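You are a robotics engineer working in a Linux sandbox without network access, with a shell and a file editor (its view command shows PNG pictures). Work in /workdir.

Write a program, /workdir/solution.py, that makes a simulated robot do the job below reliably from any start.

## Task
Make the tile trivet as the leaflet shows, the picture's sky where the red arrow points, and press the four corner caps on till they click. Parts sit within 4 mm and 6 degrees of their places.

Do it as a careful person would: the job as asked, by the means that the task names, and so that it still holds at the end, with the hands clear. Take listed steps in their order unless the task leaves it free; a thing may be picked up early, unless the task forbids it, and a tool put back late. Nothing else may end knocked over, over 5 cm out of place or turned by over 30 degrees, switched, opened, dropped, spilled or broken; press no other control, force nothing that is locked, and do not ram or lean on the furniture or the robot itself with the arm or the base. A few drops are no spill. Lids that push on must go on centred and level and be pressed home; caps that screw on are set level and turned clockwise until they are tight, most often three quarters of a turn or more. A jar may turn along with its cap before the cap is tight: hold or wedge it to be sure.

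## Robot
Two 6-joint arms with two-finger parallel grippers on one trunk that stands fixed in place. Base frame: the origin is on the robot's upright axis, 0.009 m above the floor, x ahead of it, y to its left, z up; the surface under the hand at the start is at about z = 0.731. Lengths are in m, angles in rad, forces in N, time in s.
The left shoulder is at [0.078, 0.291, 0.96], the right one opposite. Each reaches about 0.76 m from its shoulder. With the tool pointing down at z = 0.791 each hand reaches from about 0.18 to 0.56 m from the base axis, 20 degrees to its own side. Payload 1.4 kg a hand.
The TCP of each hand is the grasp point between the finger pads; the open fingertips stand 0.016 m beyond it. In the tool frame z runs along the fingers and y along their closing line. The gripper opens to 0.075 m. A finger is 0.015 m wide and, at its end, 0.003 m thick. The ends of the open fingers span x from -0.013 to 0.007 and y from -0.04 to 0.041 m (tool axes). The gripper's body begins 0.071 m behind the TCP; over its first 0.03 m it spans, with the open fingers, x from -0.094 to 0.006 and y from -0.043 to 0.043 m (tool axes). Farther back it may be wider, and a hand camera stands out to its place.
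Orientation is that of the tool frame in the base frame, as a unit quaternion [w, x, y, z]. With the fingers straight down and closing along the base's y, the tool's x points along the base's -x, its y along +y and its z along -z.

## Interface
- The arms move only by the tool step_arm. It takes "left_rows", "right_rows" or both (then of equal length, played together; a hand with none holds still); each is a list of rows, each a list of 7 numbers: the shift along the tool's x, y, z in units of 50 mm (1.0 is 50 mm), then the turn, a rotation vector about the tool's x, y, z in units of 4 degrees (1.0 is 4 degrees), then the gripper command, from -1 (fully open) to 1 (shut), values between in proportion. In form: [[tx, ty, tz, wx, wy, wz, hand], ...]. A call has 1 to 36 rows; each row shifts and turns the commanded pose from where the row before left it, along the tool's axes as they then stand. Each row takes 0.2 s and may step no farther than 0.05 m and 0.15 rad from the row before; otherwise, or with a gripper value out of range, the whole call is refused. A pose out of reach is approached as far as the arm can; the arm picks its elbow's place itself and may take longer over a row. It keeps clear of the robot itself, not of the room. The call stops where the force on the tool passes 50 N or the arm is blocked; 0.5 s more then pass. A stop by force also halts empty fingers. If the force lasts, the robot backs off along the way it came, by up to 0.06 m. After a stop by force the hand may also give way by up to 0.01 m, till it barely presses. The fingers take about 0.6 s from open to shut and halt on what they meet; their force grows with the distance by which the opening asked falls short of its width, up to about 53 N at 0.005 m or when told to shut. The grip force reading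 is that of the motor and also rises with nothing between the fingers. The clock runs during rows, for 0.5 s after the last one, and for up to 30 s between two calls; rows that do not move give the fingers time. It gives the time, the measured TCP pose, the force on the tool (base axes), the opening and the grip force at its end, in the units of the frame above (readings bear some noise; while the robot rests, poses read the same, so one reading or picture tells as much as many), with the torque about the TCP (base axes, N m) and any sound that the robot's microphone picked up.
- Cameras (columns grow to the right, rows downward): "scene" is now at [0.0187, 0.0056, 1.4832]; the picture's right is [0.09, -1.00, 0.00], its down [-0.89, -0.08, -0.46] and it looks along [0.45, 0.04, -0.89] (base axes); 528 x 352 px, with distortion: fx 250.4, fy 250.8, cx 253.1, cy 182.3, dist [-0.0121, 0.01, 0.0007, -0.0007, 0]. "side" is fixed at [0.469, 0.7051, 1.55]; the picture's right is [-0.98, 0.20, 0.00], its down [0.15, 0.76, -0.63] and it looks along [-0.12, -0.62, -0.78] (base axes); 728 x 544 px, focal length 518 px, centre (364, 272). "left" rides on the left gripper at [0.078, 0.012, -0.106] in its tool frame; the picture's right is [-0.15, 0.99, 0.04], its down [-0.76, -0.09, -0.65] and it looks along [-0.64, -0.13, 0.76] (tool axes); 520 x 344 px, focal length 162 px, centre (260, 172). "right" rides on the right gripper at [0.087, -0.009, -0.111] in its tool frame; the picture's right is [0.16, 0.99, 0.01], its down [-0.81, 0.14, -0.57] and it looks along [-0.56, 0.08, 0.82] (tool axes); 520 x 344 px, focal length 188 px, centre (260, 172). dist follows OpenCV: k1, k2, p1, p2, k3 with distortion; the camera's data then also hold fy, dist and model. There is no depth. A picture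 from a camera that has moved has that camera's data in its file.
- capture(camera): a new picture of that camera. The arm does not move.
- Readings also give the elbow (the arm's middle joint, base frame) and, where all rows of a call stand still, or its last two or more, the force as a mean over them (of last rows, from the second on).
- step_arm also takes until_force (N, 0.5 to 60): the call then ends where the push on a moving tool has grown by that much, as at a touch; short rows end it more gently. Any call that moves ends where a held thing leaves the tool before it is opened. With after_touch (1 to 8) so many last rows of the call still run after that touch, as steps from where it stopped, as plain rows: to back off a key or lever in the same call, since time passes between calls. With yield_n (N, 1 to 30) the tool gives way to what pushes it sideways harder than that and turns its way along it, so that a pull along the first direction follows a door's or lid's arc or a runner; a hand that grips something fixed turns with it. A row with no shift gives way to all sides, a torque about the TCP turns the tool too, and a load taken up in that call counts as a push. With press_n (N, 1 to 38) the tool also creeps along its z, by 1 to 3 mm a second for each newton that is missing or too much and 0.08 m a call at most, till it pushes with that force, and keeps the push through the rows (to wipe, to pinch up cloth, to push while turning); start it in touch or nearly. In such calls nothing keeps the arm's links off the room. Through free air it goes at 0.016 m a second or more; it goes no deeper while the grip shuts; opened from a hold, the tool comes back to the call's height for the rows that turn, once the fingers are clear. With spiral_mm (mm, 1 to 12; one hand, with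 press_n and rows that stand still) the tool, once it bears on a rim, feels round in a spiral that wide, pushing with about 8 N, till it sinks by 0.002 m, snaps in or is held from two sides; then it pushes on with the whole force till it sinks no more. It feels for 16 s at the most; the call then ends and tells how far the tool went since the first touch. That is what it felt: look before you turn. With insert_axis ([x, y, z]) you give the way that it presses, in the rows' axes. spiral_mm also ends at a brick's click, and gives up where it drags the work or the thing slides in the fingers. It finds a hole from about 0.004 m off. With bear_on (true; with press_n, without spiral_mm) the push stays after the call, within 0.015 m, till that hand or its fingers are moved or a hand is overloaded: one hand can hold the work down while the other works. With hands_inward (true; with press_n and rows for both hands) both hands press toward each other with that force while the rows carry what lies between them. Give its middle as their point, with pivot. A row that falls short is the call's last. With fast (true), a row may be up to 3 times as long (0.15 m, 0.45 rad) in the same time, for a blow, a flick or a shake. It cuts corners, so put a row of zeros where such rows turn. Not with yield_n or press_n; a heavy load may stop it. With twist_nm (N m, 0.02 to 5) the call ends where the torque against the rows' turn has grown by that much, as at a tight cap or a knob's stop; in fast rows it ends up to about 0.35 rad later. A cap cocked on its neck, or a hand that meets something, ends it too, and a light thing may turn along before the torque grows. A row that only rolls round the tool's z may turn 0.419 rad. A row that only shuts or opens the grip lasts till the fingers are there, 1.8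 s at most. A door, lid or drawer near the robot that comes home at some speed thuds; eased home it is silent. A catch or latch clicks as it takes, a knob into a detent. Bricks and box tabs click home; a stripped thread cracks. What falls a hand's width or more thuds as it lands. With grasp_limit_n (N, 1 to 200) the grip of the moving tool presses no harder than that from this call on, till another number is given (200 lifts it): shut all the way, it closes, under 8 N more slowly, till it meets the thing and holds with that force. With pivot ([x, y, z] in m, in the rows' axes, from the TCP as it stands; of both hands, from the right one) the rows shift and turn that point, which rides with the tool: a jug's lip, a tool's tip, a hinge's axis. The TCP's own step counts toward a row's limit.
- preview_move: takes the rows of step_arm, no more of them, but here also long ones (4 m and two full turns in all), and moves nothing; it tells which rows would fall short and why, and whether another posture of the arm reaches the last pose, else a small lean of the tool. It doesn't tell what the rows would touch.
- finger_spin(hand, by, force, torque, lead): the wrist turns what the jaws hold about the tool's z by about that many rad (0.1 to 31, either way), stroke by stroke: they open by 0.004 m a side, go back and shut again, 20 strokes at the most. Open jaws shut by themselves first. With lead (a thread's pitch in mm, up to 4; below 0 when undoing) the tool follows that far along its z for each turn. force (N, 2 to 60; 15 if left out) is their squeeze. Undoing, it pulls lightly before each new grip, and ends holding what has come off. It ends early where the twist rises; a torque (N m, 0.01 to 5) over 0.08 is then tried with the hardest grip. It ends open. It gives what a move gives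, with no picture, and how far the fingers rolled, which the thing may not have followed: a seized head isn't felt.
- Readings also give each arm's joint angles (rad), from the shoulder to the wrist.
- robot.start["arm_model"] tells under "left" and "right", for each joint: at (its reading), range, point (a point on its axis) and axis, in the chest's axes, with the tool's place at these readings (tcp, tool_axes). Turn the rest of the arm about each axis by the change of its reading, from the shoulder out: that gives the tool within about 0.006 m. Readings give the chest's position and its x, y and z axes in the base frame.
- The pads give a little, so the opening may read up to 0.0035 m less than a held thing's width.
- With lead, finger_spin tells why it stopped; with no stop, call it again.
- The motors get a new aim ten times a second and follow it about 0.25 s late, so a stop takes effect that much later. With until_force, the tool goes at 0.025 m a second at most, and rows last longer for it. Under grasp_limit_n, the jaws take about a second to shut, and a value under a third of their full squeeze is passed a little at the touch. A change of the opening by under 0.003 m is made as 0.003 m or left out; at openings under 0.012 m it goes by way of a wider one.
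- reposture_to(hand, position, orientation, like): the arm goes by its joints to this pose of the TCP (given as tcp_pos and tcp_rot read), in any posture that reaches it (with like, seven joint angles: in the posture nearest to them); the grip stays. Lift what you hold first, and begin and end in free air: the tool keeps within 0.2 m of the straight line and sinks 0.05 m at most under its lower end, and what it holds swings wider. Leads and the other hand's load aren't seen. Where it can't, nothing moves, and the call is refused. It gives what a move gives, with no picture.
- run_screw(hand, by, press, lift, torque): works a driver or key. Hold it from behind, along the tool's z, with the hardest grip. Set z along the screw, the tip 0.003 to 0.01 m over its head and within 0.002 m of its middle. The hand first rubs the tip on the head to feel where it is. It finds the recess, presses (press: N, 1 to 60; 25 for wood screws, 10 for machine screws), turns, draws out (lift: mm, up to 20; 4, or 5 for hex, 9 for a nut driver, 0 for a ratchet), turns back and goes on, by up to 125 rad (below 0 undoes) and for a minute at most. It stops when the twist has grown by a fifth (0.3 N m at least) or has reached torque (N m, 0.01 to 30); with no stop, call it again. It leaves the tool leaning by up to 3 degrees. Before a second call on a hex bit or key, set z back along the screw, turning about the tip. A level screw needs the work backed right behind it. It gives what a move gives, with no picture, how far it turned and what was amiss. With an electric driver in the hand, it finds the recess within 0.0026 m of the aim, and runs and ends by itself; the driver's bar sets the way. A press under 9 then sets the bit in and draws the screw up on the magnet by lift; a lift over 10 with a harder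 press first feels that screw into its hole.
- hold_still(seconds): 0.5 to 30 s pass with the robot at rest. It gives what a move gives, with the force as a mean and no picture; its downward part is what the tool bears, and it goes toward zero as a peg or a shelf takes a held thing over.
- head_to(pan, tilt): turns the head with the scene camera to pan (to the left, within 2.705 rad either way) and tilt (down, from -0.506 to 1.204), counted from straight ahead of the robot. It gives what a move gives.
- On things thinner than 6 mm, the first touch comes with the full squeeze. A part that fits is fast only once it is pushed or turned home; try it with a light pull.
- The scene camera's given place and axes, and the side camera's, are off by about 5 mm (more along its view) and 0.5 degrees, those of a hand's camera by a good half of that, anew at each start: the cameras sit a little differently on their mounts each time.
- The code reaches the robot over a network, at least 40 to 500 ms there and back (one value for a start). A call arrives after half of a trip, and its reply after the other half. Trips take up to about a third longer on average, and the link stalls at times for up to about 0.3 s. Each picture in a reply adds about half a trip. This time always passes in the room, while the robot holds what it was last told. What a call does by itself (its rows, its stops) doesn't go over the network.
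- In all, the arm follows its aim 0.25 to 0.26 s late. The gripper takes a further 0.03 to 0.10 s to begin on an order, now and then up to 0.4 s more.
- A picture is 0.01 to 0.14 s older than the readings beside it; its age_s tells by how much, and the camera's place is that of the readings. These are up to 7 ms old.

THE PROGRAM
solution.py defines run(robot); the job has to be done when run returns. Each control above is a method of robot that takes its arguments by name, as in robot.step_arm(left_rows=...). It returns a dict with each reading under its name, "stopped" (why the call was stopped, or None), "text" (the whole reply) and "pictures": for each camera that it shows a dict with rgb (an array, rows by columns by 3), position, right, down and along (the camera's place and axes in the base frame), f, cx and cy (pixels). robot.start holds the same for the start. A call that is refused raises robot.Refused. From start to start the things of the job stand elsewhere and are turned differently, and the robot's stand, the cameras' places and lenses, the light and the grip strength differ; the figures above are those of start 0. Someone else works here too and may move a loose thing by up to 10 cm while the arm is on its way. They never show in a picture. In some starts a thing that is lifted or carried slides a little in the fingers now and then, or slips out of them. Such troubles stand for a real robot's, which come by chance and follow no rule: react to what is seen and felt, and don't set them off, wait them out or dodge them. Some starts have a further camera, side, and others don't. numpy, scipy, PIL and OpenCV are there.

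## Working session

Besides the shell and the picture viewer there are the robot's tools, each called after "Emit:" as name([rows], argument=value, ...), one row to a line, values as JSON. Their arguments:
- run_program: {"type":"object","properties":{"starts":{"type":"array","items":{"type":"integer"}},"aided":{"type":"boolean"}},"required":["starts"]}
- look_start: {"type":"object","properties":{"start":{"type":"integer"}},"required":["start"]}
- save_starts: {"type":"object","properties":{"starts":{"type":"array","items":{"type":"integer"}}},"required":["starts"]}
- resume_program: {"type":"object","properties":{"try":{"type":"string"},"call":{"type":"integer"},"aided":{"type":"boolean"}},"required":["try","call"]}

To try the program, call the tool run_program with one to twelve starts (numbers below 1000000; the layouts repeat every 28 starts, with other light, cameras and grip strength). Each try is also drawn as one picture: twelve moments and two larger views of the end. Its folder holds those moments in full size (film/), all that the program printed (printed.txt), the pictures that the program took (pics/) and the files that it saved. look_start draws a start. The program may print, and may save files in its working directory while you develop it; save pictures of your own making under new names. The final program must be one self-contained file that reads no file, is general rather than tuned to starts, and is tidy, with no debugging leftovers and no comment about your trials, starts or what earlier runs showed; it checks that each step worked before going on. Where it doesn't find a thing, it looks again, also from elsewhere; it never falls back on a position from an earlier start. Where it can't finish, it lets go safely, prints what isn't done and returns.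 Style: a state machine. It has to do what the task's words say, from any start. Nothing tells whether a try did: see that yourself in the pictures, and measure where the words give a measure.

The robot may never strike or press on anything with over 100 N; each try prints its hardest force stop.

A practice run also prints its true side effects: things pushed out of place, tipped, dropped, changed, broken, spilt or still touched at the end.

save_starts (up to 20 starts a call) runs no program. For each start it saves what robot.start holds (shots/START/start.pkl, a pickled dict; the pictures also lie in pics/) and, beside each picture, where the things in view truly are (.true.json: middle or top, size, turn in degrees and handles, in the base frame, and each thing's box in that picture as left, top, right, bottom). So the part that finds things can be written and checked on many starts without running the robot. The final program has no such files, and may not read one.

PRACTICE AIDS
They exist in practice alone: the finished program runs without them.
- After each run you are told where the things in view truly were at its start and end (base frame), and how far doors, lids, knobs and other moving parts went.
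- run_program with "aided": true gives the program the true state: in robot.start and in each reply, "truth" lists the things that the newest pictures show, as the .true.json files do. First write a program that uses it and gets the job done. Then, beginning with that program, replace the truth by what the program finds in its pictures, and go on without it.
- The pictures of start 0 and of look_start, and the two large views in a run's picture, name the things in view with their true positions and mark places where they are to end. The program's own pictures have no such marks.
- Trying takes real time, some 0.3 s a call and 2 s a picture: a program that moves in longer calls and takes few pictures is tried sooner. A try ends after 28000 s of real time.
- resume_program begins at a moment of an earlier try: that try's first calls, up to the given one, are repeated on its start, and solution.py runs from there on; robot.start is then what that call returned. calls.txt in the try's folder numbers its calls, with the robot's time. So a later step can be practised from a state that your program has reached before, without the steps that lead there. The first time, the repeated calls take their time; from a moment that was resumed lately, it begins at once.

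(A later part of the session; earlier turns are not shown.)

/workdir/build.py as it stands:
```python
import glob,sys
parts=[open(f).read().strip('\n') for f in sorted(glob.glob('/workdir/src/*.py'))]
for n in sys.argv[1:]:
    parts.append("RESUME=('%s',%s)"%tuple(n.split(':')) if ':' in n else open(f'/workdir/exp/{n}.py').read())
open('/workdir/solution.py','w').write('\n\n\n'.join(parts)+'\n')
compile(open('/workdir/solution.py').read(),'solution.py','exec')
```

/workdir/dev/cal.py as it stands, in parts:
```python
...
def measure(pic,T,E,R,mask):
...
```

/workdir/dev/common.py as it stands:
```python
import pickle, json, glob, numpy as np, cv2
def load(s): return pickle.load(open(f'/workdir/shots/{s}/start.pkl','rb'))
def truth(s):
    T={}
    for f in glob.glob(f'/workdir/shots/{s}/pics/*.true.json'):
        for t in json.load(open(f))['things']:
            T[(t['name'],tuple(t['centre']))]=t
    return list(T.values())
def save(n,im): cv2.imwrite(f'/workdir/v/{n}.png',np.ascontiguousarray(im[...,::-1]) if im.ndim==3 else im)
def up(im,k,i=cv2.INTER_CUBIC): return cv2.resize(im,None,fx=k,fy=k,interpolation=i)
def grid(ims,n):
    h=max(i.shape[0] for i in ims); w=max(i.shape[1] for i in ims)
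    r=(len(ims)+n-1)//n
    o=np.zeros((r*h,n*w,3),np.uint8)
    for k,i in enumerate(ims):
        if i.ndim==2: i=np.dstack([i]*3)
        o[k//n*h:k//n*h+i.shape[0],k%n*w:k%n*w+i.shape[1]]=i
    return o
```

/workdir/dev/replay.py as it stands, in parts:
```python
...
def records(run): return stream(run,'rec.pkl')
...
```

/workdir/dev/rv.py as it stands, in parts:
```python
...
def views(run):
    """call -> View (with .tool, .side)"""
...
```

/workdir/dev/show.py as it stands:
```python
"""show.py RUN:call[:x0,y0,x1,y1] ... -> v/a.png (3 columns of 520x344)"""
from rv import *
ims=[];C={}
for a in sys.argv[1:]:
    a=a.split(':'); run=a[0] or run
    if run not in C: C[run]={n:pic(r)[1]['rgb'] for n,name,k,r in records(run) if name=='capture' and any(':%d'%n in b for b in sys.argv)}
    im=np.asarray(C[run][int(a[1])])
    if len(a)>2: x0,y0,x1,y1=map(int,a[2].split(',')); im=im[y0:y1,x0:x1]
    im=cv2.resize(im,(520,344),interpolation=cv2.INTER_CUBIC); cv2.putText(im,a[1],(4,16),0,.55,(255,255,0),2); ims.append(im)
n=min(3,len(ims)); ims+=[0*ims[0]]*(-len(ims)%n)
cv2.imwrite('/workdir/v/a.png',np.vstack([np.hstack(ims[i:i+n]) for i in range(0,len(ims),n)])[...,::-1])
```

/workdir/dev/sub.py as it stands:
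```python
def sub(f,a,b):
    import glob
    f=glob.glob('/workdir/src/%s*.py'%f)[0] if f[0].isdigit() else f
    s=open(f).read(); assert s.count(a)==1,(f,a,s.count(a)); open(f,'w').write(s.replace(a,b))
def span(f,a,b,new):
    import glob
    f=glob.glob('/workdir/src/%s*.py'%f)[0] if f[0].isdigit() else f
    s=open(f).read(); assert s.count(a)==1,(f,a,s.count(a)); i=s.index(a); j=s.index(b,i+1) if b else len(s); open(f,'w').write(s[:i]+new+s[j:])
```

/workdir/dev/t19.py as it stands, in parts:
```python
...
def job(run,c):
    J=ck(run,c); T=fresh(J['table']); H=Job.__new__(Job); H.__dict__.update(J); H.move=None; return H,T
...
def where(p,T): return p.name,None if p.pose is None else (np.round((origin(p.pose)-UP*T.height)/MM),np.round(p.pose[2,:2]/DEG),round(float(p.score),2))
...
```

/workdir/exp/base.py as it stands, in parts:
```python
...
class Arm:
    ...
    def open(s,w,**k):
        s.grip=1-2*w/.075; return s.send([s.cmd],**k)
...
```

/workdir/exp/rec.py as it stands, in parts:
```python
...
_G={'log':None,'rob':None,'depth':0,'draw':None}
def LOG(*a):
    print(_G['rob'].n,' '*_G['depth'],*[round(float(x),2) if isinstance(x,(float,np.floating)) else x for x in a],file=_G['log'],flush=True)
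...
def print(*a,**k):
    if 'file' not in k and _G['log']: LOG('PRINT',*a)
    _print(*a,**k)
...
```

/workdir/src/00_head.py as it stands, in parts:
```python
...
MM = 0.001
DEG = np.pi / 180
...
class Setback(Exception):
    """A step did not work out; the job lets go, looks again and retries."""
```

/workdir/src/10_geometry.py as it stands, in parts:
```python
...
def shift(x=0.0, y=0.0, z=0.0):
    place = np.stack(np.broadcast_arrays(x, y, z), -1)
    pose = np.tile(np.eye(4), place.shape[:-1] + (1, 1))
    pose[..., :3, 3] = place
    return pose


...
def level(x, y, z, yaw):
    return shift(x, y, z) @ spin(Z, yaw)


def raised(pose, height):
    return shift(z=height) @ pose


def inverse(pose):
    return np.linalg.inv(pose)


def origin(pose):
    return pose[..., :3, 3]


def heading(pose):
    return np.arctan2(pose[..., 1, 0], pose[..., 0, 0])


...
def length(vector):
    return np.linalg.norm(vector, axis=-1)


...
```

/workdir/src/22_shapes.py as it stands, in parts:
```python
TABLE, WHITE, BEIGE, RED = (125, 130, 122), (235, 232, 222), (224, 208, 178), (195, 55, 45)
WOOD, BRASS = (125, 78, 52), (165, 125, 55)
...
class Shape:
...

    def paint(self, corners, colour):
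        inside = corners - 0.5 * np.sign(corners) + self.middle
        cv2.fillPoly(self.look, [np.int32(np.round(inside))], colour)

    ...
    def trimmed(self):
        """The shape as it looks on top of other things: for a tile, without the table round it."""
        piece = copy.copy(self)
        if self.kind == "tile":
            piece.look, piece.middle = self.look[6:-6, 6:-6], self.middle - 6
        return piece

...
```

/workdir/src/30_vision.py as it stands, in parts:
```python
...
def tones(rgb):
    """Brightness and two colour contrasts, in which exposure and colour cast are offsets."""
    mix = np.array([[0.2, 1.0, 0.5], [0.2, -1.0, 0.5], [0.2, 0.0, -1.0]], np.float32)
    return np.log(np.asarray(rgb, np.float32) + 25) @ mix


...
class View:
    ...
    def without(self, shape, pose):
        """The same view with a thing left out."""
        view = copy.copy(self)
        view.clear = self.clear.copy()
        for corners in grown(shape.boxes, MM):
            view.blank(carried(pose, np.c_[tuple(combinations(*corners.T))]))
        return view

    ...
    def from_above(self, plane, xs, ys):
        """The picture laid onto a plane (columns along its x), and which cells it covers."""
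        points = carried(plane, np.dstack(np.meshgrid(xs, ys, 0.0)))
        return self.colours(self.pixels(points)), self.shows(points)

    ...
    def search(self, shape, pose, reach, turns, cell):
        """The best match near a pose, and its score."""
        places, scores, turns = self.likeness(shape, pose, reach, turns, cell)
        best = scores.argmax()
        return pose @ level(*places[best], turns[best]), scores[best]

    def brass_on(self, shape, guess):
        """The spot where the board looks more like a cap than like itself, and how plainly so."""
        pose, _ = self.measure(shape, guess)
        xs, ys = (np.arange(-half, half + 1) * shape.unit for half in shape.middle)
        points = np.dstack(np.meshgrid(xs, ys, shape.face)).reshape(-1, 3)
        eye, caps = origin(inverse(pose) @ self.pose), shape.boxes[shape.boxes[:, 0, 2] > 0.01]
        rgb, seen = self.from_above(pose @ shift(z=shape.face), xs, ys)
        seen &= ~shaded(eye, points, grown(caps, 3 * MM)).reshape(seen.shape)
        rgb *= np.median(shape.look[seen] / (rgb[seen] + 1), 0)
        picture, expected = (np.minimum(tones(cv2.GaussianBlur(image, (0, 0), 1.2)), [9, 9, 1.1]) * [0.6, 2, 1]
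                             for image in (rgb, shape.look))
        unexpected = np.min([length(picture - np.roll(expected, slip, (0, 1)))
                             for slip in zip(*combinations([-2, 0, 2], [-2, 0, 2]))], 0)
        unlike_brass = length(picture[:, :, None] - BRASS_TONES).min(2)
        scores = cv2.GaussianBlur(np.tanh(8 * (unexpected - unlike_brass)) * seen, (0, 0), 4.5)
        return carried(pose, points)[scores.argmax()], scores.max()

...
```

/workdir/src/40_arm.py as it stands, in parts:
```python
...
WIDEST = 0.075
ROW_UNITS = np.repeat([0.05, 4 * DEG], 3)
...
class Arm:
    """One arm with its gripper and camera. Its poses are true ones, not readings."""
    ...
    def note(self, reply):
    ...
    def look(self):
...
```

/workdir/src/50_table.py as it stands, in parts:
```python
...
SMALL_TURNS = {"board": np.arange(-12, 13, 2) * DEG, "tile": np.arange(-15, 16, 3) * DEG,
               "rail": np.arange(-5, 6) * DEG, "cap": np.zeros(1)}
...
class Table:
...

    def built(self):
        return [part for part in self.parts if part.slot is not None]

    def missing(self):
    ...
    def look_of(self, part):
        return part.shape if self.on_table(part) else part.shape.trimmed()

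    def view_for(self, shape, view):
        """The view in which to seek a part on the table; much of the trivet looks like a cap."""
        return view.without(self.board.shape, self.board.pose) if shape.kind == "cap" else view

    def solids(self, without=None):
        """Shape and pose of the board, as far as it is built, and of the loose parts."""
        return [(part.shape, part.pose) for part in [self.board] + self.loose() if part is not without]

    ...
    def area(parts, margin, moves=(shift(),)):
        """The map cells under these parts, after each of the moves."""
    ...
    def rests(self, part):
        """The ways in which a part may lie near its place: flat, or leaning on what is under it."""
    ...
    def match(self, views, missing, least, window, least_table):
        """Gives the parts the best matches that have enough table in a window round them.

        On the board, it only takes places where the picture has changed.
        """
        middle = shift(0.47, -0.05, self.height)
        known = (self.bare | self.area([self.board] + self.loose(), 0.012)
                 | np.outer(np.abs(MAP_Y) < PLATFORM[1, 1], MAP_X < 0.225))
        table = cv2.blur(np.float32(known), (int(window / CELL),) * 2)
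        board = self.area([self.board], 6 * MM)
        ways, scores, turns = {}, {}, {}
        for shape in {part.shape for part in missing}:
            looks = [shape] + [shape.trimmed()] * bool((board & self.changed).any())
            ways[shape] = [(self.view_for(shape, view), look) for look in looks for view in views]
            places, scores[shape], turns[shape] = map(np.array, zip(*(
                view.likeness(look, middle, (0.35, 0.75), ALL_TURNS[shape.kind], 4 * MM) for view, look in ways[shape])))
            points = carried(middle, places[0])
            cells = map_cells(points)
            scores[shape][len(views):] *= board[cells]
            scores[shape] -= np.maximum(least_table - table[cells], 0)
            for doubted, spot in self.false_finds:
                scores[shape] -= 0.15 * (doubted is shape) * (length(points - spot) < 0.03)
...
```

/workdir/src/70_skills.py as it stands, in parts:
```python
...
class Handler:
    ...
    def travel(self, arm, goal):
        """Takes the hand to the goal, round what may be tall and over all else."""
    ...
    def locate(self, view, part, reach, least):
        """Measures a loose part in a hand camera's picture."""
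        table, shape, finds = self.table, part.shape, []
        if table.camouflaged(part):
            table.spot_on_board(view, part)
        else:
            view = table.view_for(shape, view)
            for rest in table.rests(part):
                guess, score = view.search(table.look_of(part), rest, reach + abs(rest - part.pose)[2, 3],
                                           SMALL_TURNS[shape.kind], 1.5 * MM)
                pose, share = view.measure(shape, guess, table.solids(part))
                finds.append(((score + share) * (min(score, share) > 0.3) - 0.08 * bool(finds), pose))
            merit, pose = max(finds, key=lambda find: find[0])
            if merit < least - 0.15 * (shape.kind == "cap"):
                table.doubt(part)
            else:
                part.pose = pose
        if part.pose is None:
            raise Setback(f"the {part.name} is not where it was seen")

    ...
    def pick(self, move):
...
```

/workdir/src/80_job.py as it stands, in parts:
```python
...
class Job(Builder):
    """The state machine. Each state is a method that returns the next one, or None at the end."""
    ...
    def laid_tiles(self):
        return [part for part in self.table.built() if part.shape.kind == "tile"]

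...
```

```bash
cd /workdir && cp -r src /tmp/src_037 && cp -r src dev/src_037 && python - <<'E'
import sys; sys.path.insert(0,'dev')
from sub import sub
sub('30','''    def brass_on(self, shape, guess):
''','''    def wood_on(self, shape, pose):
        """The same view with all on the board that is not wood painted like the table."""
        rgb, seen = self.from_above(pose @ shift(z=shape.face), *shape.grid())
        if not seen.any():
            return self
        view, gain = copy.copy(self), np.median(shape.look[seen] / (rgb[seen] + 1), 0)
        on_board = self.without(shape, pose).clear < self.clear
        other = length(tones(self.rgb * gain) - tones(WOOD)) > 0.3
        view.rgb = np.where((on_board & other)[..., None], np.float32(TABLE) / gain, self.rgb)
        return view

    def brass_on(self, shape, guess):
''')
sub('30',"        xs, ys = (np.arange(-half, half + 1) * shape.unit for half in shape.middle)\n","        xs, ys = shape.grid()\n")
sub('22','''    def paint(self, corners, colour):
''','''    def grid(self):
        """The x of the look's columns and the y of its rows."""
        return [np.arange(-half, half + 1) * self.unit for half in self.middle]

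    def paint(self, corners, colour):
''')
sub('50','''        """The view in which to seek a part on the table; much of the trivet looks like a cap."""
        return view.without(self.board.shape, self.board.pose) if shape.kind == "cap" else view
''','''        """The view in which to seek a loose part, rid of what on the trivet would mislead."""
        if shape.kind == "cap":
            return view.without(self.board.shape, self.board.pose)
        if shape.kind == "rail":
            view = view.wood_on(self.board.shape, self.board.pose)
            for rail in self.built("rail"):
                view = view.without(rail.shape, rail.pose)
        return view
''')
sub('50','''    def built(self):
        return [part for part in self.parts if part.slot is not None]
''','''    def built(self, kind=None):
        return [part for part in self.parts if part.slot is not None and kind in (None, part.shape.kind)]
''')
E
grep -n "built()\|laid_tiles" src/*.py
cd dev; cat > u1.py <<'E'
from t19 import *
V=views('039_start1076'); H,T=job('039_start1076',999)
sh=[p for p in T.parts if p.name=='long rail'][0].shape
ims=[]
for c in 169,171,173,180,202,209,212,215,218,225,228,231,234:
    v=T.view_for(sh,V[c]); ims.append((v.rgb*(.3+.7*v.clear[...,None])).astype(np.uint8))
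    for z in 0,.014,.024:
        p,s=v.search(sh,level(.378,-.11,T.height+z,36*DEG),.03,SMALL_TURNS['rail'],3*MM); print(c,z,np.round(origin(p)/MM),round(heading(p)/DEG),round(s,2),end=' | ')
    print()
save('a',grid([ims[i] for i in (0,3,5,7,10,12)],3))
E
python u1.py
```

```text
src/50_table.py:166:        for part in self.built():
src/50_table.py:268:            lookalikes = [part for part in self.built() if part.shape.kind == shape.kind == "rail"]
src/75_build.py:131:        tiled = any(other.shape.kind == "tile" for other in self.table.built())
src/80_job.py:127:        if not in_the_way and self.inspections_due and self.laid_tiles() and self.steps[0][0] != "cap":
src/80_job.py:190:        if part.shape.kind != "tile" or len(self.laid_tiles()) % 4:
src/80_job.py:198:        in_front = [part for part in self.laid_tiles()[-4:] if part in shifted]
src/80_job.py:253:    def laid_tiles(self):
src/80_job.py:254:        return [part for part in self.table.built() if part.shape.kind == "tile"]
src/80_job.py:268:        for part in self.laid_tiles():
169 0 [ 386. -116.  745.] 38 0.85 | 169 0.014 [ 378. -110.  759.] 37 0.84 | 169 0.024 [ 374. -109.  769.] 37 0.85 | 
171 0 [ 387. -118.  745.] 37 0.86 | 171 0.014 [ 379. -117.  759.] 38 0.86 | 171 0.024 [ 373. -114.  769.] 37 0.85 | 
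173 0 [ 387. -107.  745.] 37 0.84 | 173 0.014 [ 379. -106.  759.] 37 0.82 | 173 0.024 [ 374. -105.  769.] 37 0.83 | 
180 0 [ 382. -111.  745.] 36 0.89 | 180 0.014 [ 378. -110.  759.] 35 0.89 | 180 0.024 [ 376. -112.  769.] 35 0.88 | 
202 0 [ 388. -114.  745.] 38 0.82 | 202 0.014 [ 377. -114.  759.] 38 0.86 | 202 0.024 [ 371. -111.  769.] 38 0.87 | 
209 0 [ 389. -120.  745.] 41 0.54 | 209 0.014 [ 376. -108.  759.] 41 0.51 | 209 0.024 [ 364. -106.  769.] 41 0.49 | 
212 0 [ 387. -122.  745.] 40 0.66 | 212 0.014 [ 367. -125.  759.] 41 0.72 | 212 0.024 [ 369. -113.  769.] 41 0.77 | 
215 0 [ 392. -104.  745.] 36 0.86 | 215 0.014 [ 375. -116.  759.] 37 0.87 | 215 0.024 [ 361. -122.  769.] 36 0.86 | 
218 0 [ 388. -114.  745.] 37 0.76 | 218 0.014 [ 376. -112.  759.] 37 0.77 | 218 0.024 [ 367. -115.  769.] 39 0.78 | 
225 0 [ 384. -124.  745.] 38 0.73 | 225 0.014 [ 367. -125.  759.] 39 0.79 | 225 0.024 [ 374. -109.  769.] 39 0.81 | 
228 0 [ 382. -115.  745.] 38 0.86 | 228 0.014 [ 376. -112.  759.] 37 0.89 | 228 0.024 [ 371. -111.  769.] 38 0.88 | 
231 0 [ 384. -124.  745.] 41 0.53 | 231 0.014 [ 376. -108.  759.] 41 0.49 | 231 0.024 [ 367. -110.  769.] 41 0.47 | 
234 0 [ 385. -105.  745.] 36 0.89 | 234 0.014 [ 376. -112.  759.] 35 0.89 | 234 0.024 [ 368. -117.  769.] 35 0.88 | 
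```

View /workdir/v/a.png

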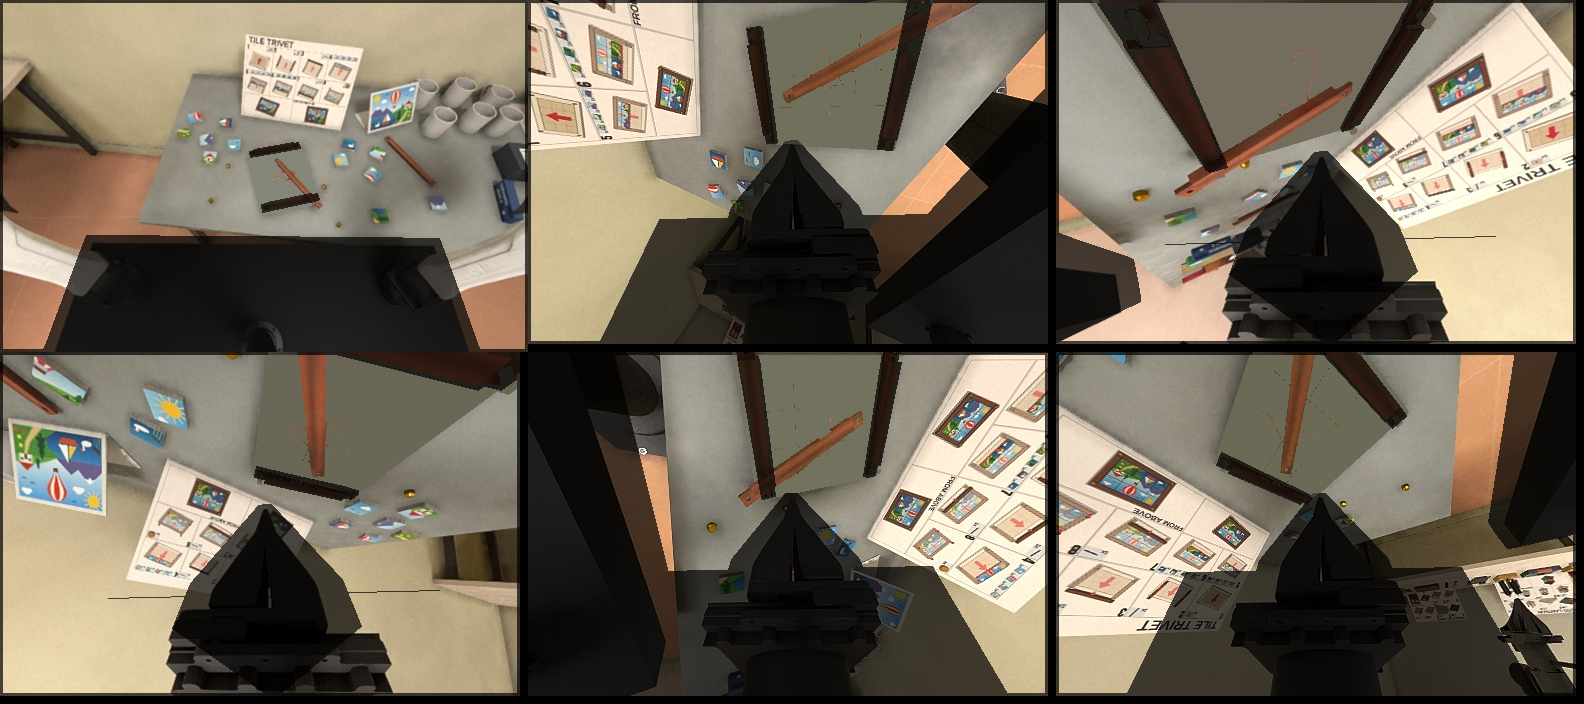

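```bash
cd /workdir && python - <<'E'
import sys,re; sys.path.insert(0,'dev')
from sub import sub
sub('50','''            lookalikes = [part for part in self.built() if part.shape.kind == shape.kind == "rail"]
            scores[shape] -= (self.area(lookalikes, 6 * MM) | board & ~(self.changed & (shape.kind != "cap")))[cells]
''','''            if shape.kind != "rail":
                scores[shape] -= (board & ~(self.changed & (shape.kind == "tile")))[cells]
''')
sub('50','''            looks = [shape] + [shape.trimmed()] * bool((board & self.changed).any())
''','''            looks = [shape] + [shape.trimmed()] * bool(shape.kind == "tile" and (board & self.changed).any())
''')
sub('50',"On the board, it only takes places where the picture has changed.","For a tile on the board, it only takes places where the picture has changed.")
sub('70','''            view = table.view_for(shape, view)
            for rest in table.rests(part):
                guess, score = view.search(table.look_of(part), rest, reach + abs(rest - part.pose)[2, 3],
                                           SMALL_TURNS[shape.kind], 1.5 * MM)
                pose, share = view.measure(shape, guess, table.solids(part))
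''','''            plain = table.view_for(shape, view)
            for rest in table.rests(part):
                guess, score = plain.search(table.look_of(part), rest, reach + abs(rest - part.pose)[2, 3],
                                            SMALL_TURNS[shape.kind], 1.5 * MM)
                pose, share = (plain if shape.kind == "cap" else view).measure(shape, guess, table.solids(part))
''')
sub('75','''        tiled = any(other.shape.kind == "tile" for other in self.table.built())
''','''        tiled = bool(self.table.built("tile"))
''')
sub('80','''    def laid_tiles(self):
        return [part for part in self.table.built() if part.shape.kind == "tile"]

''','')
sub('80','self.inspections_due and self.laid_tiles() and','self.inspections_due and table.built("tile") and')
f='src/80_job.py'; s=open(f).read(); open(f,'w').write(s.replace('self.laid_tiles()','self.table.built("tile")'))
E
cat > exp/e14.py <<'E'
# ---- practice only: let rails fall on their way, to test the recovery
_rng=np.random.default_rng(); _count=collections.Counter(); _NDROP=3; _STOP=True
_build=Job.build; _play=Arm.play
def play(a,steps):
    if not _G.get('drop') or len(steps)<4: return _play(a,steps)
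    _G['drop']=False; k=int(_rng.uniform(.45,1)*len(steps))
    rows=[[*(st/ROW_UNITS).tolist(),1. if i<k-2 else 0.3] for i,st in enumerate(steps[:k+1])]
    a.opening=.35*WIDEST; a.note(a.robot.step_arm(**{a.side+'_rows':rows[:36]}))
    LOG('DROP',a.load.name,k,len(steps),origin(inverse(_G['job'].table.board.pose)@a.pose@a.hold)/MM)
    raise Setback('drop')
def build(s):
    _,arm,part,_,goal=s.move
    if part.shape.kind=='tile' and _STOP: return None
    if part.shape.kind=='cap': return None
    if part.shape.kind!='rail' or _count[len(s.steps)]>=_NDROP: return _build(s)
    _count[len(s.steps)]+=1; s.pick(s.move); _G['drop']=True
    s.setbacks=s.moves=0; s.table.vain_tries.clear()
    s.travel(arm,raised(goal@inverse(arm.hold),0.036))
Job.build=build; Arm.play=play
_p2=print
def print(*a,**k):
    if 'file' in k or not str(a[0]).startswith('Setback'): _p2(*a,**k)
    else: LOG('PRINT',*a)
E
python build.py rec e14
```

```text
(no output)
```

Emit:
run_program(starts=[1076,1075,1067,1037,1069,1078], aided=true)

```text
start 1076: the program ran to its end; ended at 1005 s after 670 calls; force stops 0; side effects: none; picture: runs/040_start1076/film.png
truly, at the start (base frame, m): trivet board middle [0.509, -0.063, 0.761], turned 166.0 degrees; short rail middle [0.398, 0.225, 0.75], turned -82.0 degrees; long rail middle [0.266, -0.059, 0.75], turned -90.0 degrees; short rail middle [0.365, -0.415, 0.75], turned -77.0 degrees; long rail middle [0.357, -0.051, 0.75], turned -101.0 degrees; sun tile middle [0.487, -0.275, 0.748], turned 5.0 degrees; cloud tile middle [0.427, -0.378, 0.748], turned 134.0 degrees; balloon tile middle [0.681, 0.274, 0.748], turned 113.0 degrees; birds tile middle [0.549, 0.108, 0.748], turned 92.0 degrees; peak tile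 middle [0.324, -0.564, 0.748], turned 87.0 degrees; ridge tile middle [0.573, 0.215, 0.748], turned 13.0 degrees; basket tile middle [0.516, -0.414, 0.748], turned 53.0 degrees; house tile middle [0.495, 0.193, 0.748], turned -97.0 degrees; swan tile middle [0.556, -0.317, 0.748], turned -106.0 degrees; boat tile middle [0.653, 0.148, 0.748], turned -1.0 degrees; fir tile middle [0.279, -0.369, 0.748], turned -180.0 degrees
truly, at the end (base frame, m): trivet board middle [0.413, -0.054, 0.761], turned -167.0 degrees; short rail middle [0.311, -0.078, 0.764], turned -77.0 degrees; long rail middle [0.431, -0.134, 0.764], turned -167.0 degrees; short rail middle [0.516, -0.029, 0.764], turned -77.0 degrees; long rail middle [0.486, -0.479, 0.75], turned 165.0 degrees; sun tile middle [0.489, -0.261, 0.748], turned -120.0 degrees; cloud tile middle [0.426, -0.379, 0.748], turned 133.0 degrees; balloon tile middle [0.681, 0.274, 0.748], turned 113.0 degrees; birds tile middle [0.549, 0.108, 0.748], turned 92.0 degrees; peak tile middle [0.324, -0.564, 0.748], turned 87.0 degrees; ridge tile middle [0.573, 0.215, 0.748], turned 13.0 degrees; basket tile middle [0.516, -0.413, 0.748], turned 52.0 degrees; house tile middle [0.495, 0.193, 0.748], turned -97.0 degrees; swan tile middle [0.556, -0.317, 0.748], turned -106.0 degrees; boat tile middle [0.653, 0.148, 0.748], turned -1.0 degrees; fir tile middle [0.279, -0.369, 0.748], turned -180.0 degrees

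start 1075: the program ran to its end; ended at 700 s after 454 calls; force stops 0; side effects: none; picture: runs/040_start1075/film.png
truly, at the start (base frame, m): trivet board middle [0.492, -0.068, 0.75], turned -105.0 degrees; short rail middle [0.494, 0.149, 0.739], turned 164.0 degrees; long rail middle [0.285, -0.073, 0.739], turned -95.0 degrees; short rail middle [0.359, -0.03, 0.739], turned 73.0 degrees; long rail middle [0.347, -0.324, 0.739], turned 87.0 degrees; sun tile middle [0.694, 0.298, 0.737], turned -79.0 degrees; cloud tile middle [0.378, 0.237, 0.737], turned -113.0 degrees; balloon tile middle [0.503, 0.245, 0.737], turned -146.0 degrees; birds tile middle [0.631, 0.214, 0.737], turned 159.0 degrees; peak tile middle [0.615, -0.269, 0.737], turned -106.0 degrees; ridge tile middle [0.249, -0.367, 0.737], turned -122.0 degrees; basket tile middle [0.644, 0.069, 0.737], turned -90.0 degrees; house tile middle [0.495, -0.413, 0.737], turned -23.0 degrees; swan tile middle [0.747, 0.221, 0.737], turned -96.0 degrees; boat tile middle [0.279, -0.494, 0.737], turned -171.0 degrees; fir tile middle [0.504, -0.558, 0.737], turned -177.0 degrees
truly, at the end (base frame, m): trivet board middle [0.432, -0.114, 0.75], turned -77.0 degrees; short rail middle [0.494, 0.149, 0.739], turned 164.0 degrees; long rail middle [0.285, -0.073, 0.739], turned -95.0 degrees; short rail middle [0.465, -0.28, 0.739], turned 12.0 degrees; long rail middle [0.329, -0.343, 0.739], turned 105.0 degrees; sun tile middle [0.694, 0.298, 0.737], turned -79.0 degrees; cloud tile middle [0.378, 0.237, 0.737], turned -113.0 degrees; balloon tile middle [0.503, 0.245, 0.737], turned -146.0 degrees; birds tile middle [0.631, 0.214, 0.737], turned 159.0 degrees;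 peak tile middle [0.615, -0.269, 0.737], turned -106.0 degrees; ridge tile middle [0.249, -0.367, 0.737], turned -122.0 degrees; basket tile middle [0.644, 0.069, 0.737], turned -90.0 degrees; house tile middle [0.495, -0.413, 0.737], turned -23.0 degrees; swan tile middle [0.747, 0.221, 0.737], turned -96.0 degrees; boat tile middle [0.279, -0.494, 0.737], turned -171.0 degrees; fir tile middle [0.504, -0.558, 0.737], turned -177.0 degrees
Not done: short rail, short rail, long rail, tile 1 of row 1, tile 2 of row 1, tile 3 of row 1, tile 4 of row 1, tile 1 of row 2, tile 2 of row 2, tile 3 of row 2, tile 4 of row 2, tile 1 of row 3, tile 2 of row 3, tile 3 of row 3, tile 4 of row 3, long rail, cap, cap, cap, cap

start 1067: the program ran to its end; ended at 1178 s after 802 calls; force stops 0; side effects: none; picture: runs/040_start1067/film.png
truly, at the start (base frame, m): trivet board middle [0.524, 0.058, 0.748], turned -51.0 degrees; short rail middle [0.361, -0.172, 0.738], turned 125.0 degrees; long rail middle [0.281, 0.202, 0.738], turned 123.0 degrees; short rail middle [0.617, -0.265, 0.738], turned -45.0 degrees; long rail middle [0.357, -0.074, 0.738], turned -52.0 degrees; sun tile middle [0.226, 0.138, 0.736], turned -135.0 degrees; cloud tile middle [0.546, -0.354, 0.736], turned 158.0 degrees; balloon tile middle [0.738, -0.308, 0.736], turned 141.0 degrees; birds tile middle [0.628, -0.407, 0.736], turned -78.0 degrees; peak tile middle [0.369, 0.208, 0.736], turned -154.0 degrees; ridge tile middle [0.651, -0.217, 0.736], turned 91.0 degrees; basket tile middle [0.326, 0.372, 0.736], turned -104.0 degrees; house tile middle [0.405, 0.416, 0.736], turned -3.0 degrees; swan tile middle [0.488, 0.343, 0.736], turned 74.0 degrees; boat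 tile middle [0.775, -0.205, 0.736], turned -67.0 degrees; fir tile middle [0.315, 0.295, 0.736], turned -115.0 degrees
truly, at the end (base frame, m): trivet board middle [0.448, 0.127, 0.748], turned -69.0 degrees; short rail middle [0.411, 0.222, 0.751], turned -159.0 degrees; long rail middle [0.281, 0.202, 0.738], turned 123.0 degrees; short rail middle [0.485, 0.032, 0.751], turned 21.0 degrees; long rail middle [0.522, 0.155, 0.751], turned -69.0 degrees; sun tile middle [0.271, 0.02, 0.736], turned -90.0 degrees; cloud tile middle [0.546, -0.354, 0.736], turned 158.0 degrees; balloon tile middle [0.738, -0.308, 0.736], turned 141.0 degrees; birds tile middle [0.628, -0.407, 0.736], turned -78.0 degrees; peak tile middle [0.547, 0.281, 0.736], turned 121.0 degrees; ridge tile middle [0.651, -0.217, 0.736], turned 91.0 degrees; basket tile middle [0.326, 0.372, 0.736], turned -104.0 degrees; house tile middle [0.405, 0.416, 0.736], turned -3.0 degrees; swan tile middle [0.488, 0.343, 0.736], turned 74.0 degrees; boat tile middle [0.775, -0.205, 0.736], turned -67.0 degrees; fir tile middle [0.315, 0.295, 0.736], turned -115.0 degrees

start 1037: the program ran to its end; ended at 1695 s after 892 calls; force stops 0; side effects: none; picture: runs/040_start1037/film.png
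truly, at the start (base frame, m): trivet board middle [0.496, 0.086, 0.751], turned -78.0 degrees; short rail middle [0.269, 0.34, 0.74], turned -67.0 degrees; long rail middle [0.282, 0.027, 0.74], turned -74.0 degrees; short rail middle [0.33, -0.24, 0.74], turned -85.0 degrees; long rail middle [0.334, 0.066, 0.74], turned -78.0 degrees; sun tile middle [0.636, 0.458, 0.738], turned -35.0 degrees; cloud tile middle [0.6, -0.375, 0.738], turned 142.0 degrees; balloon tile middle [0.498, 0.404, 0.738], turned 80.0 degrees; birds tile middle [0.675, -0.302, 0.738], turned 26.0 degrees; peak tile middle [0.479, -0.169, 0.738], turned -162.0 degrees; ridge tile middle [0.667, -0.156, 0.738], turned 101.0 degrees; basket tile middle [0.546, 0.513, 0.738], turned 122.0 degrees; house tile middle [0.408, 0.248, 0.738], turned -17.0 degrees; swan tile middle [0.586, -0.156, 0.738], turned 44.0 degrees; boat tile middle [0.348, 0.424, 0.738], turned -1.0 degrees; fir tile middle [0.564, 0.364, 0.738], turned 13.0 degrees
truly, at the end (base frame, m): trivet board middle [0.477, 0.158, 0.751], turned -107.0 degrees; short rail middle [0.427, 0.394, 0.751], turned 56.0 degrees; long rail middle [0.282, 0.027, 0.74], turned -74.0 degrees; short rail middle [0.508, 0.262, 0.754], turned -16.0 degrees; long rail middle [0.334, 0.066, 0.74], turned -78.0 degrees; sun tile middle [0.636, 0.458, 0.738], turned -35.0 degrees; cloud tile middle [0.6, -0.375, 0.738], turned 142.0 degrees; balloon tile middle [0.464, 0.433, 0.738], turned 66.0 degrees; birds tile middle [0.675, -0.302, 0.738], turned 26.0 degrees; peak tile middle [0.479, -0.169, 0.738], turned -162.0 degrees; ridge tile middle [0.667, -0.156, 0.738], turned 101.0 degrees; basket tile middle [0.546, 0.513, 0.738],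 turned 122.0 degrees; house tile middle [0.393, 0.505, 0.738], turned 13.0 degrees; swan tile middle [0.586, -0.156, 0.738], turned 44.0 degrees; boat tile middle [0.348, 0.424, 0.738], turned -1.0 degrees; fir tile middle [0.564, 0.364, 0.738], turned 13.0 degrees
Not done: short rail, long rail, tile 1 of row 1, tile 2 of row 1, tile 3 of row 1, tile 4 of row 1, tile 1 of row 2, tile 2 of row 2, tile 3 of row 2, tile 4 of row 2, tile 1 of row 3, tile 2 of row 3, tile 3 of row 3, tile 4 of row 3, long rail, cap, cap, cap, cap

start 1069: the program ran to its end; ended at 1516 s after 817 calls; force stops 0; side effects: none; picture: runs/040_start1069/film.png
truly, at the start (base frame, m): trivet board middle [0.494, -0.057, 0.757], turned 100.0 degrees; short rail middle [0.381, 0.179, 0.745], turned -92.0 degrees; long rail middle [0.237, -0.131, 0.745], turned -81.0 degrees; short rail middle [0.52, -0.551, 0.745], turned 32.0 degrees; long rail middle [0.308, -0.154, 0.745], turned -74.0 degrees; sun tile middle [0.243, 0.265, 0.743], turned 37.0 degrees; cloud tile middle [0.525, -0.423, 0.743], turned -107.0 degrees; balloon tile middle [0.509, -0.331, 0.743], turned 121.0 degrees; birds tile middle [0.629, 0.4, 0.743], turned -162.0 degrees; peak tile middle [0.433, 0.353, 0.743], turned -72.0 degrees; ridge tile middle [0.488, -0.257, 0.743], turned 7.0 degrees; basket tile middle [0.524, 0.319, 0.743], turned 114.0 degrees; house tile middle [0.4, -0.397, 0.743], turned -57.0 degrees; swan tile middle [0.629, -0.386, 0.743], turned -147.0 degrees; boat tile middle [0.572, 0.239, 0.743], turned -139.0 degrees; fir tile middle [0.592, -0.301, 0.743], turned -90.0 degrees
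truly, at the end (base frame, m): trivet board middle [0.447, -0.156, 0.757], turned 98.0 degrees; short rail middle [0.464, -0.27, 0.76], turned 8.0 degrees; long rail middle [0.359, -0.169, 0.764], turned -82.0 degrees; short rail middle [0.431, -0.042, 0.76], turned -172.0 degrees; long rail middle [0.354, 0.011, 0.745], turned -172.0 degrees; sun tile middle [0.28, 0.179, 0.743], turned 0.0 degrees; cloud tile middle [0.524, -0.421, 0.743], turned -107.0 degrees; balloon tile middle [0.509, -0.344, 0.743], turned 115.0 degrees; birds tile middle [0.629, 0.4, 0.743], turned -162.0 degrees; peak tile middle [0.433, 0.353, 0.743], turned -72.0 degrees; ridge tile middle [0.442, -0.474, 0.743], turned 26.0 degrees; basket tile middle [0.524, 0.319, 0.743], turned 114.0 degrees; house tile middle [0.4, -0.397, 0.743], turned -57.0 degrees; swan tile middle [0.629, -0.386, 0.743], turned -147.0 degrees; boat tile middle [0.572, 0.239, 0.743], turned -139.0 degrees; fir tile middle [0.324, -0.42, 0.743], turned -150.0 degrees

start 1078: the program ran to its end; ended at 733 s after 454 calls; force stops 0; side effects: none; picture: runs/040_start1078/film.png
truly, at the start (base frame, m): trivet board middle [0.537, -0.007, 0.759], turned -77.0 degrees; short rail middle [0.393, 0.236, 0.748], turned -86.0 degrees; long rail middle [0.307, -0.034, 0.748], turned -100.0 degrees; short rail middle [0.394, -0.046, 0.748], turned 87.0 degrees; long rail middle [0.472, -0.271, 0.748], turned 86.0 degrees; sun tile middle [0.279, 0.223, 0.746], turned -5.0 degrees; cloud tile middle [0.533, -0.226, 0.746], turned 100.0 degrees; balloon tile middle [0.61, -0.162, 0.746], turned -102.0 degrees; birds tile middle [0.386, -0.344, 0.746], turned -21.0 degrees; peak tile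 middle [0.543, -0.475, 0.746], turned 35.0 degrees; ridge tile middle [0.571, -0.333, 0.746], turned -105.0 degrees; basket tile middle [0.663, 0.284, 0.746], turned 166.0 degrees; house tile middle [0.461, 0.313, 0.746], turned 115.0 degrees; swan tile middle [0.758, 0.354, 0.746], turned 159.0 degrees; boat tile middle [0.519, 0.358, 0.746], turned -71.0 degrees; fir tile middle [0.492, 0.218, 0.746], turned 33.0 degrees
truly, at the end (base frame, m): trivet board middle [0.433, 0.014, 0.759], turned -66.0 degrees; short rail middle [0.386, 0.128, 0.748], turned -156.0 degrees; long rail middle [0.307, -0.081, 0.748], turned -74.0 degrees; short rail middle [0.378, 0.257, 0.748], turned -180.0 degrees; long rail middle [0.472, -0.271, 0.748], turned 86.0 degrees; sun tile middle [0.279, 0.223, 0.746], turned -5.0 degrees; cloud tile middle [0.533, -0.226, 0.746], turned 100.0 degrees; balloon tile middle [0.61, -0.162, 0.746], turned -102.0 degrees; birds tile middle [0.386, -0.344, 0.746], turned -21.0 degrees; peak tile middle [0.543, -0.475, 0.746], turned 35.0 degrees; ridge tile middle [0.571, -0.333, 0.746], turned -105.0 degrees; basket tile middle [0.663, 0.284, 0.746], turned 166.0 degrees; house tile middle [0.461, 0.313, 0.746], turned 115.0 degrees; swan tile middle [0.758, 0.354, 0.746], turned 159.0 degrees; boat tile middle [0.519, 0.358, 0.746], turned -71.0 degrees; fir tile middle [0.492, 0.218, 0.746], turned 33.0 degrees
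Not done: short rail, short rail, long rail, tile 1 of row 1, tile 2 of row 1, tile 3 of row 1, tile 4 of row 1, tile 1 of row 2, tile 2 of row 2, tile 3 of row 2, tile 4 of row 2, tile 1 of row 3, tile 2 of row 3, tile 3 of row 3, tile 4 of row 3, long rail, cap, cap, cap, cap
```

```bash
cd /workdir; for s in 1075 1078 1037 1069 1076 1067; do echo "== $s"; ./lg 040_start$s 0 9999 'DROP|PRINT|grip 0.0 [1-9]' | sed -E 's/PRINT (Setback: )?//; s/the //g; s/ is not where it was seen/ notthere/; s/grip 0.0 ([0-9.]*).*/w\1/; s/ rail//' | grep -v ' drop$' | cut -c1-50 | tr '\n' ';'; echo; done
```

```text
== 1075
124 w19.3;147 w19.6;168 w5.3;182 w5.3;200 w19.3;203 DROP short 4 10 [56.1 2.9 41.8];229 w19.3;251 w19.3;254 DROP short 4 10 [55.3 -6.6 39.6];281 hand does not get over cap;289 cap notthere;308 cap notthere;327 cap notthere;346 cap notthere;365 cap notthere;384 hand does not get over cap;392 cap notthere;411 cap notthere;430 cap notthere;449 cap notthere;449 Not done: short, short rail, long rail, tile 1;
== 1078
125 w17.8;149 w18.0;168 w4.6;179 short notthere;191 w4.6;207 w17.8;210 DROP short 11 13 [-104.9 0 36.3];231 w17.8;234 DROP short 5 8 [-137.9 10.9 32];269 fingers missed cap;288 cap notthere;313 fingers missed cap;331 fingers missed cap;348 fingers missed cap;362 fingers missed cap;380 hand does not get over cap;397 fingers missed cap;415 hand does not get over cap;431 fingers missed cap;449 hand does not get over cap;449 Not done: short, short rail, long rail, tile 1;
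== 1037
120 w47.8;138 w5.3;155 w19.5;158 DROP short 7 10 [-108.3 -23.3 37.8];192 something is in hand's way;213 something is in hand's way;236 something is in hand's way;253 w19.8;272 w19.2;275 DROP short 3 8 [-106.8 -84.1 35.5];295 w19.5;298 DROP short 16 23 [-115.9 -33.9 39.2];325 short notthere;345 w13.5;350 something lies under cap;355 something lies under cap;402 short notthere;446 w19.2;467 w19.2;506 hand does not get over short;524 hand does not get over short;543 w13.5;543 fingers missed short;561 short notthere;602 short notthere;643 short notthere;684 short notthere;723 short notthere;764 short notthere;805 short notthere;846 short notthere;887 short notthere;887 Not done: short, long rail, tile 1 of row 1, t;
== 1069
124 w16.2;143 w51.0;162 w5.7;183 w50.8;202 w5.7;219 w20.8;222 DROP short 4 9 [-228.4 -9 25.3];226 something lies under short;249 w20.5;252 DROP short 6 14 [80.9 1.9 36.5];256 something lies under short;283 w21.1;302 w20.5;305 DROP short 7 11 [-40.1 2.4 30.5];325 w20.5;348 w20.8;390 w20.8;411 w20.8;414 DROP short 8 14 [-38.2 4.2 43.5];455 w20.5;476 w20.5;479 DROP short 11 14 [76 6.8 33.9];483 something lies under short;506 w20.8;526 w20.5;529 DROP short 16 24 [158.9 -3.4 34.6];557 w20.8;577 w20.8;612 w20.8;615 DROP long 16 29 [13.6 62.1 23.9];635 w20.5;661 w20.8;664 DROP long 18 19 [1.4 89.2 36.8];688 w21.1;712 w20.5;715 DROP long 11 20 [107.6 55 41.8];767 w20.8;805 w50.8;
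== 1076
121 w18.5;141 w5.0;155 w5.0;172 w18.5;175 DROP short 6 12 [-18.6 129.5 25.9];179 something lies under short;203 w18.6;206 DROP short 8 9 [-105.1 -2.6 37.3];229 w18.6;251 w18.5;254 DROP short 13 23 [-56.6 80.7 28.3];280 w18.6;301 w18.5;341 w18.5;344 DROP short 4 10 [32.5 -134.3 21.4];366 w18.5;369 DROP short 6 8 [101.3 -8.9 33.4];390 w18.6;413 w18.5;416 DROP short 12 21 [58.9 -69 28.9];438 w18.6;459 w18.6;496 w18.6;499 DROP long 8 14 [41.5 40.9 32.9];518 w18.6;539 w18.6;542 DROP long 2 4 [-0.3 90.8 34.8];546 something lies under long;551 something lies under long;575 w18.5;578 DROP long 5 12 [13.2 271 22.4];600 w18.6;624 w18.6;658 w46.1;
== 1067
128 tile 1 of row 2 notthere;143 w44.8;148 something lies under tile 1 of row 2;166 w4.7;188 hand does not get over short;203 w18.1;224 w18.0;227 DROP short 10 12 [-97.4 -3.7 37.2];247 w18.0;252 something lies under short;275 w18.1;278 DROP short 11 12 [-99.4 1.3 39.6];299 w18.1;342 something is in hand's way;362 hand does not get over short;380 hand does not get over short;397 w18.1;422 w18.1;452 hand does not get over short;465 w18.1;485 w18.0;488 DROP short 13 14 [103.3 0.8 38.7];513 w18.1;516 DROP short 3 4 [104.1 0.5 38];571 w18.0;609 w18.0;612 DROP long 8 9 [2.4 78.3 39.2];639 w18.1;660 w18.1;663 DROP long 6 8 [4.7 72.1 36.5];685 w18.1;705 w18.1;708 DROP long 5 8 [17.4 48.7 32.7];734 w18.1;759 w18.1;790 w44.5;
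```

```bash
cd /workdir && ./lg 040_start1075 203 300 'FOUND|STATE|PRINT' | cut -c1-150; echo; ./lg 040_start1078 234 300 'FOUND|STATE|PRINT' | cut -c1-150; cat > dev/caps_of.py <<'E'
import sys
from replay import records
a,b=map(int,sys.argv[2:4])
print(' '.join('%d%s'%(n,k['camera'][0]) for n,name,k,r in records(sys.argv[1]) if name=='capture' and a<=n<=b))
E
cd dev; python caps_of.py 040_start1075 185 300; python caps_of.py 040_start1078 195 300
```

```text
203 PRINT Setback: drop
203 STATE recover short rail t=329 real=337
212 STATE survey short rail t=340 real=343
215 FOUND 1 0.68 short rail 483,-266,7 13 0.77; cap 434,-262,0 0 0.00
215 STATE plan short rail t=344 real=350
215 STATE move_over short rail t=344 real=350
215 STATE move 4.23 right short rail [483.1 -266.8] 14 -> [480 -340] 0 tilt -0.0
238 STATE survey short rail t=375 real=377
241 STATE plan short rail t=379 real=380
254 PRINT Setback: drop
254 STATE recover short rail t=395 real=391
264 STATE survey short rail t=407 real=398
267 FOUND 1 0.68 short rail 471,-274,0 12 0.79; cap none
267 STATE look_around short rail t=411 real=406
273 FOUND 3 0.68 cap none
278 STATE plan short rail t=427 real=416
278 STATE move_over short rail t=427 real=418
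278 STATE move 5.07 right cap [427.6 -246.1] 0 -> [380 40] 0 tilt -0.0
281 PRINT Setback: the hand does not get over the cap
281 STATE recover short rail t=432 real=421
283 STATE survey short rail t=435 real=422
286 FOUND 1 0.68 cap 552,-294,0 0 0.72
286 STATE plan short rail t=439 real=427
286 STATE move_over short rail t=439 real=429
286 STATE move 4.59 left cap [512 31.5] 0 -> [520 80] 0 tilt -0.0
289 PRINT Setback: the cap is not where it was seen
289 STATE recover short rail t=447 real=433
291 STATE survey short rail t=450 real=434
294 FOUND 1 0.68 cap none
294 STATE look_around short rail t=455 real=439
300 FOUND 3 0.68 cap none

234 PRINT Setback: drop
234 STATE recover short rail t=413 real=391
242 STATE survey short rail t=427 real=398
245 FOUND 1 0.68 short rail 368,254,0 -2 0.84; cap none
245 STATE look_around short rail t=434 real=408
251 FOUND 3 0.68 cap none
256 STATE plan short rail t=451 real=418
256 STATE move_over short rail t=451 real=420
256 STATE move 4.12 left cap [318.4 103.1] 0 -> [300 160] 90 tilt -0.0
269 PRINT Setback: the fingers missed the cap
269 STATE recover short rail t=468 real=432
272 STATE survey short rail t=472 real=435
275 FOUND 1 0.68 short rail 375,128,0 24 0.93
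275 STATE plan short rail t=476 real=444
275 STATE move_over short rail t=476 real=446
275 STATE move 5.37 right cap [308.3 102.4] 0 -> [280 140] 180 tilt -20.0
288 PRINT Setback: the cap is not where it was seen
288 STATE recover short rail t=498 real=458
290 STATE survey short rail t=501 real=460
293 FOUND 1 0.68 cap none
293 STATE look_around short rail t=507 real=466
299 FOUND 3 0.68 cap none
190s 193r 195r 197r 202r 215s 218r 220r 222r 224r 231r 241s 244r 246r 253r 267s 269s 271s 273s 275r 278r 281r 286s 289l 294s 296s 298s 300s
199s 202l 204l 209l 221s 224l 226l 228l 233l 245s 247s 249s 251s 253l 256l 259l 261l 275s 278r 280r 282r 284r 286r 288r 293s 295s 297s 299s
```

```bash
cd /workdir/dev && python show.py 040_start1075:267:200,110,400,242 :278 :289 040_start1078:245:140,120,340,252 :256 :261; ../lg 040_start1078 234 245 ; ../lg 040_start1037 298 610 'FOUND|STATE  |PRINT|grip 0.0 [1-9]' | cut -c1-130;  python caps_of.py 040_start1037 298 610
```

```text
234 DROP short rail 5 8 [-137.9 10.9 32]
234 PRINT Setback: drop
234 STATE recover short rail t=413 real=391
235 go [0 0 30] left [-0.4 0.5 1.1] [-0.1 0 -0.1]
235 put_down
235 travel left [363.5 291.7 805.5] [-0.2 0.4 2.1 0.7 0 -1.7]
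237 go [-1.2 -2 -2.2] left [-0.5 0.6 -0.4] [0.2 0 -0.1]
238 go [-0.5 0.6 -41.4] left [1 0.2 0.2] [-0.3 -0.1 -0.3]
238 touch_down
239 nudge [0 0 -5.7] -> [0 0 -5.6] [0.2 0 0.1] [0 -0.3 -0.5]
240 nudge [0 0 -2] -> [0.2 0 -0.5] [-0.2 0 0] [-0.1 -0.2 2.7]
240 let_go
241 grip 34.8 34.7 [-3.6 1 0]
242 go [0 0 25] left [-2.2 0.7 2.8] [0.7 0.1 -0.4]
242 STATE survey short rail t=427 real=398
242 travel left [200 560 976] [1 0.3 1.5 1.4 0 0]
244 go [1.4 0.5 0.8] left [0 -1.3 -0.7] [0 0.2 0.2]
245 fit board [1.5 -1.5 0 0 0 0] 0.91
245 FOUND 1 0.68 short rail 368,254,0 -2 0.84; cap none
245 STATE look_around short rail t=434 real=408
298 PRINT Setback: drop
311 FOUND 1 0.68 short rail none; cap none
317 FOUND 3 0.68 short rail 451,283,14 51 0.50; cap none
325 PRINT Setback: the short rail is not where it was seen
330 FOUND 1 0.68 short rail none
336 FOUND 3 0.68 short rail 464,303,0 49 0.68
345 grip 0.0 13.5 [0.2 -0.4 -0.1]
350 PRINT Setback: something lies under the cap
355 PRINT Setback: something lies under the cap
368 FOUND 1 0.68 t3r1 none; t4r2 382,503,0 12 0.88; short rail none; cap 422,354,0 0 0.79
374 FOUND 3 0.68 t3r1 449,438,0 78 0.50; short rail none
399 FOUND 10 0.5 short rail 348,-58,0 -78 0.50
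402 PRINT Setback: the short rail is not where it was seen
407 FOUND 1 0.68 short rail none
413 FOUND 3 0.68 short rail none
438 FOUND 10 0.5 short rail 424,403,0 51 0.65
446 grip 0.0 19.2 [0.3 0.3 -0.2]
467 grip 0.0 19.2 [-0.3 0.3 -1.2]
506 PRINT Setback: the hand does not get over the short rail
524 PRINT Setback: the hand does not get over the short rail
543 grip 0.0 13.5 [-0.8 0.6 0.2]
543 PRINT Setback: the fingers missed the short rail
561 PRINT Setback: the short rail is not where it was seen
566 FOUND 1 0.68 short rail none
572 FOUND 3 0.68 short rail none
597 FOUND 10 0.5 short rail 205,-71,0 -82 0.60
602 PRINT Setback: the short rail is not where it was seen
607 FOUND 1 0.68 short rail none
311s 313s 315s 317s 319l 322l 325l 330s 332s 334s 336s 339l 341l 347l 368s 370s 372s 374s 376l 379l 382l 385l 388l 393r 396r 399r 402r 407s 409s 411s 413s 415l 418l 421l 424l 427l 432r 435r 438r 441r 443r 448r 459s 463l 465l 469l 472l 474l 482l 493s 496l 498l 500l 502l 504l 506l 511s 514l 516l 518l 520l 522l 524l 529s 532l 534l 536l 538l 548s 551l 553l 555l 557l 559l 561l 566s 568s 570s 572s 574l 577l 580l 583l 586l 591r 594r 597r 602l 607s 609s
```

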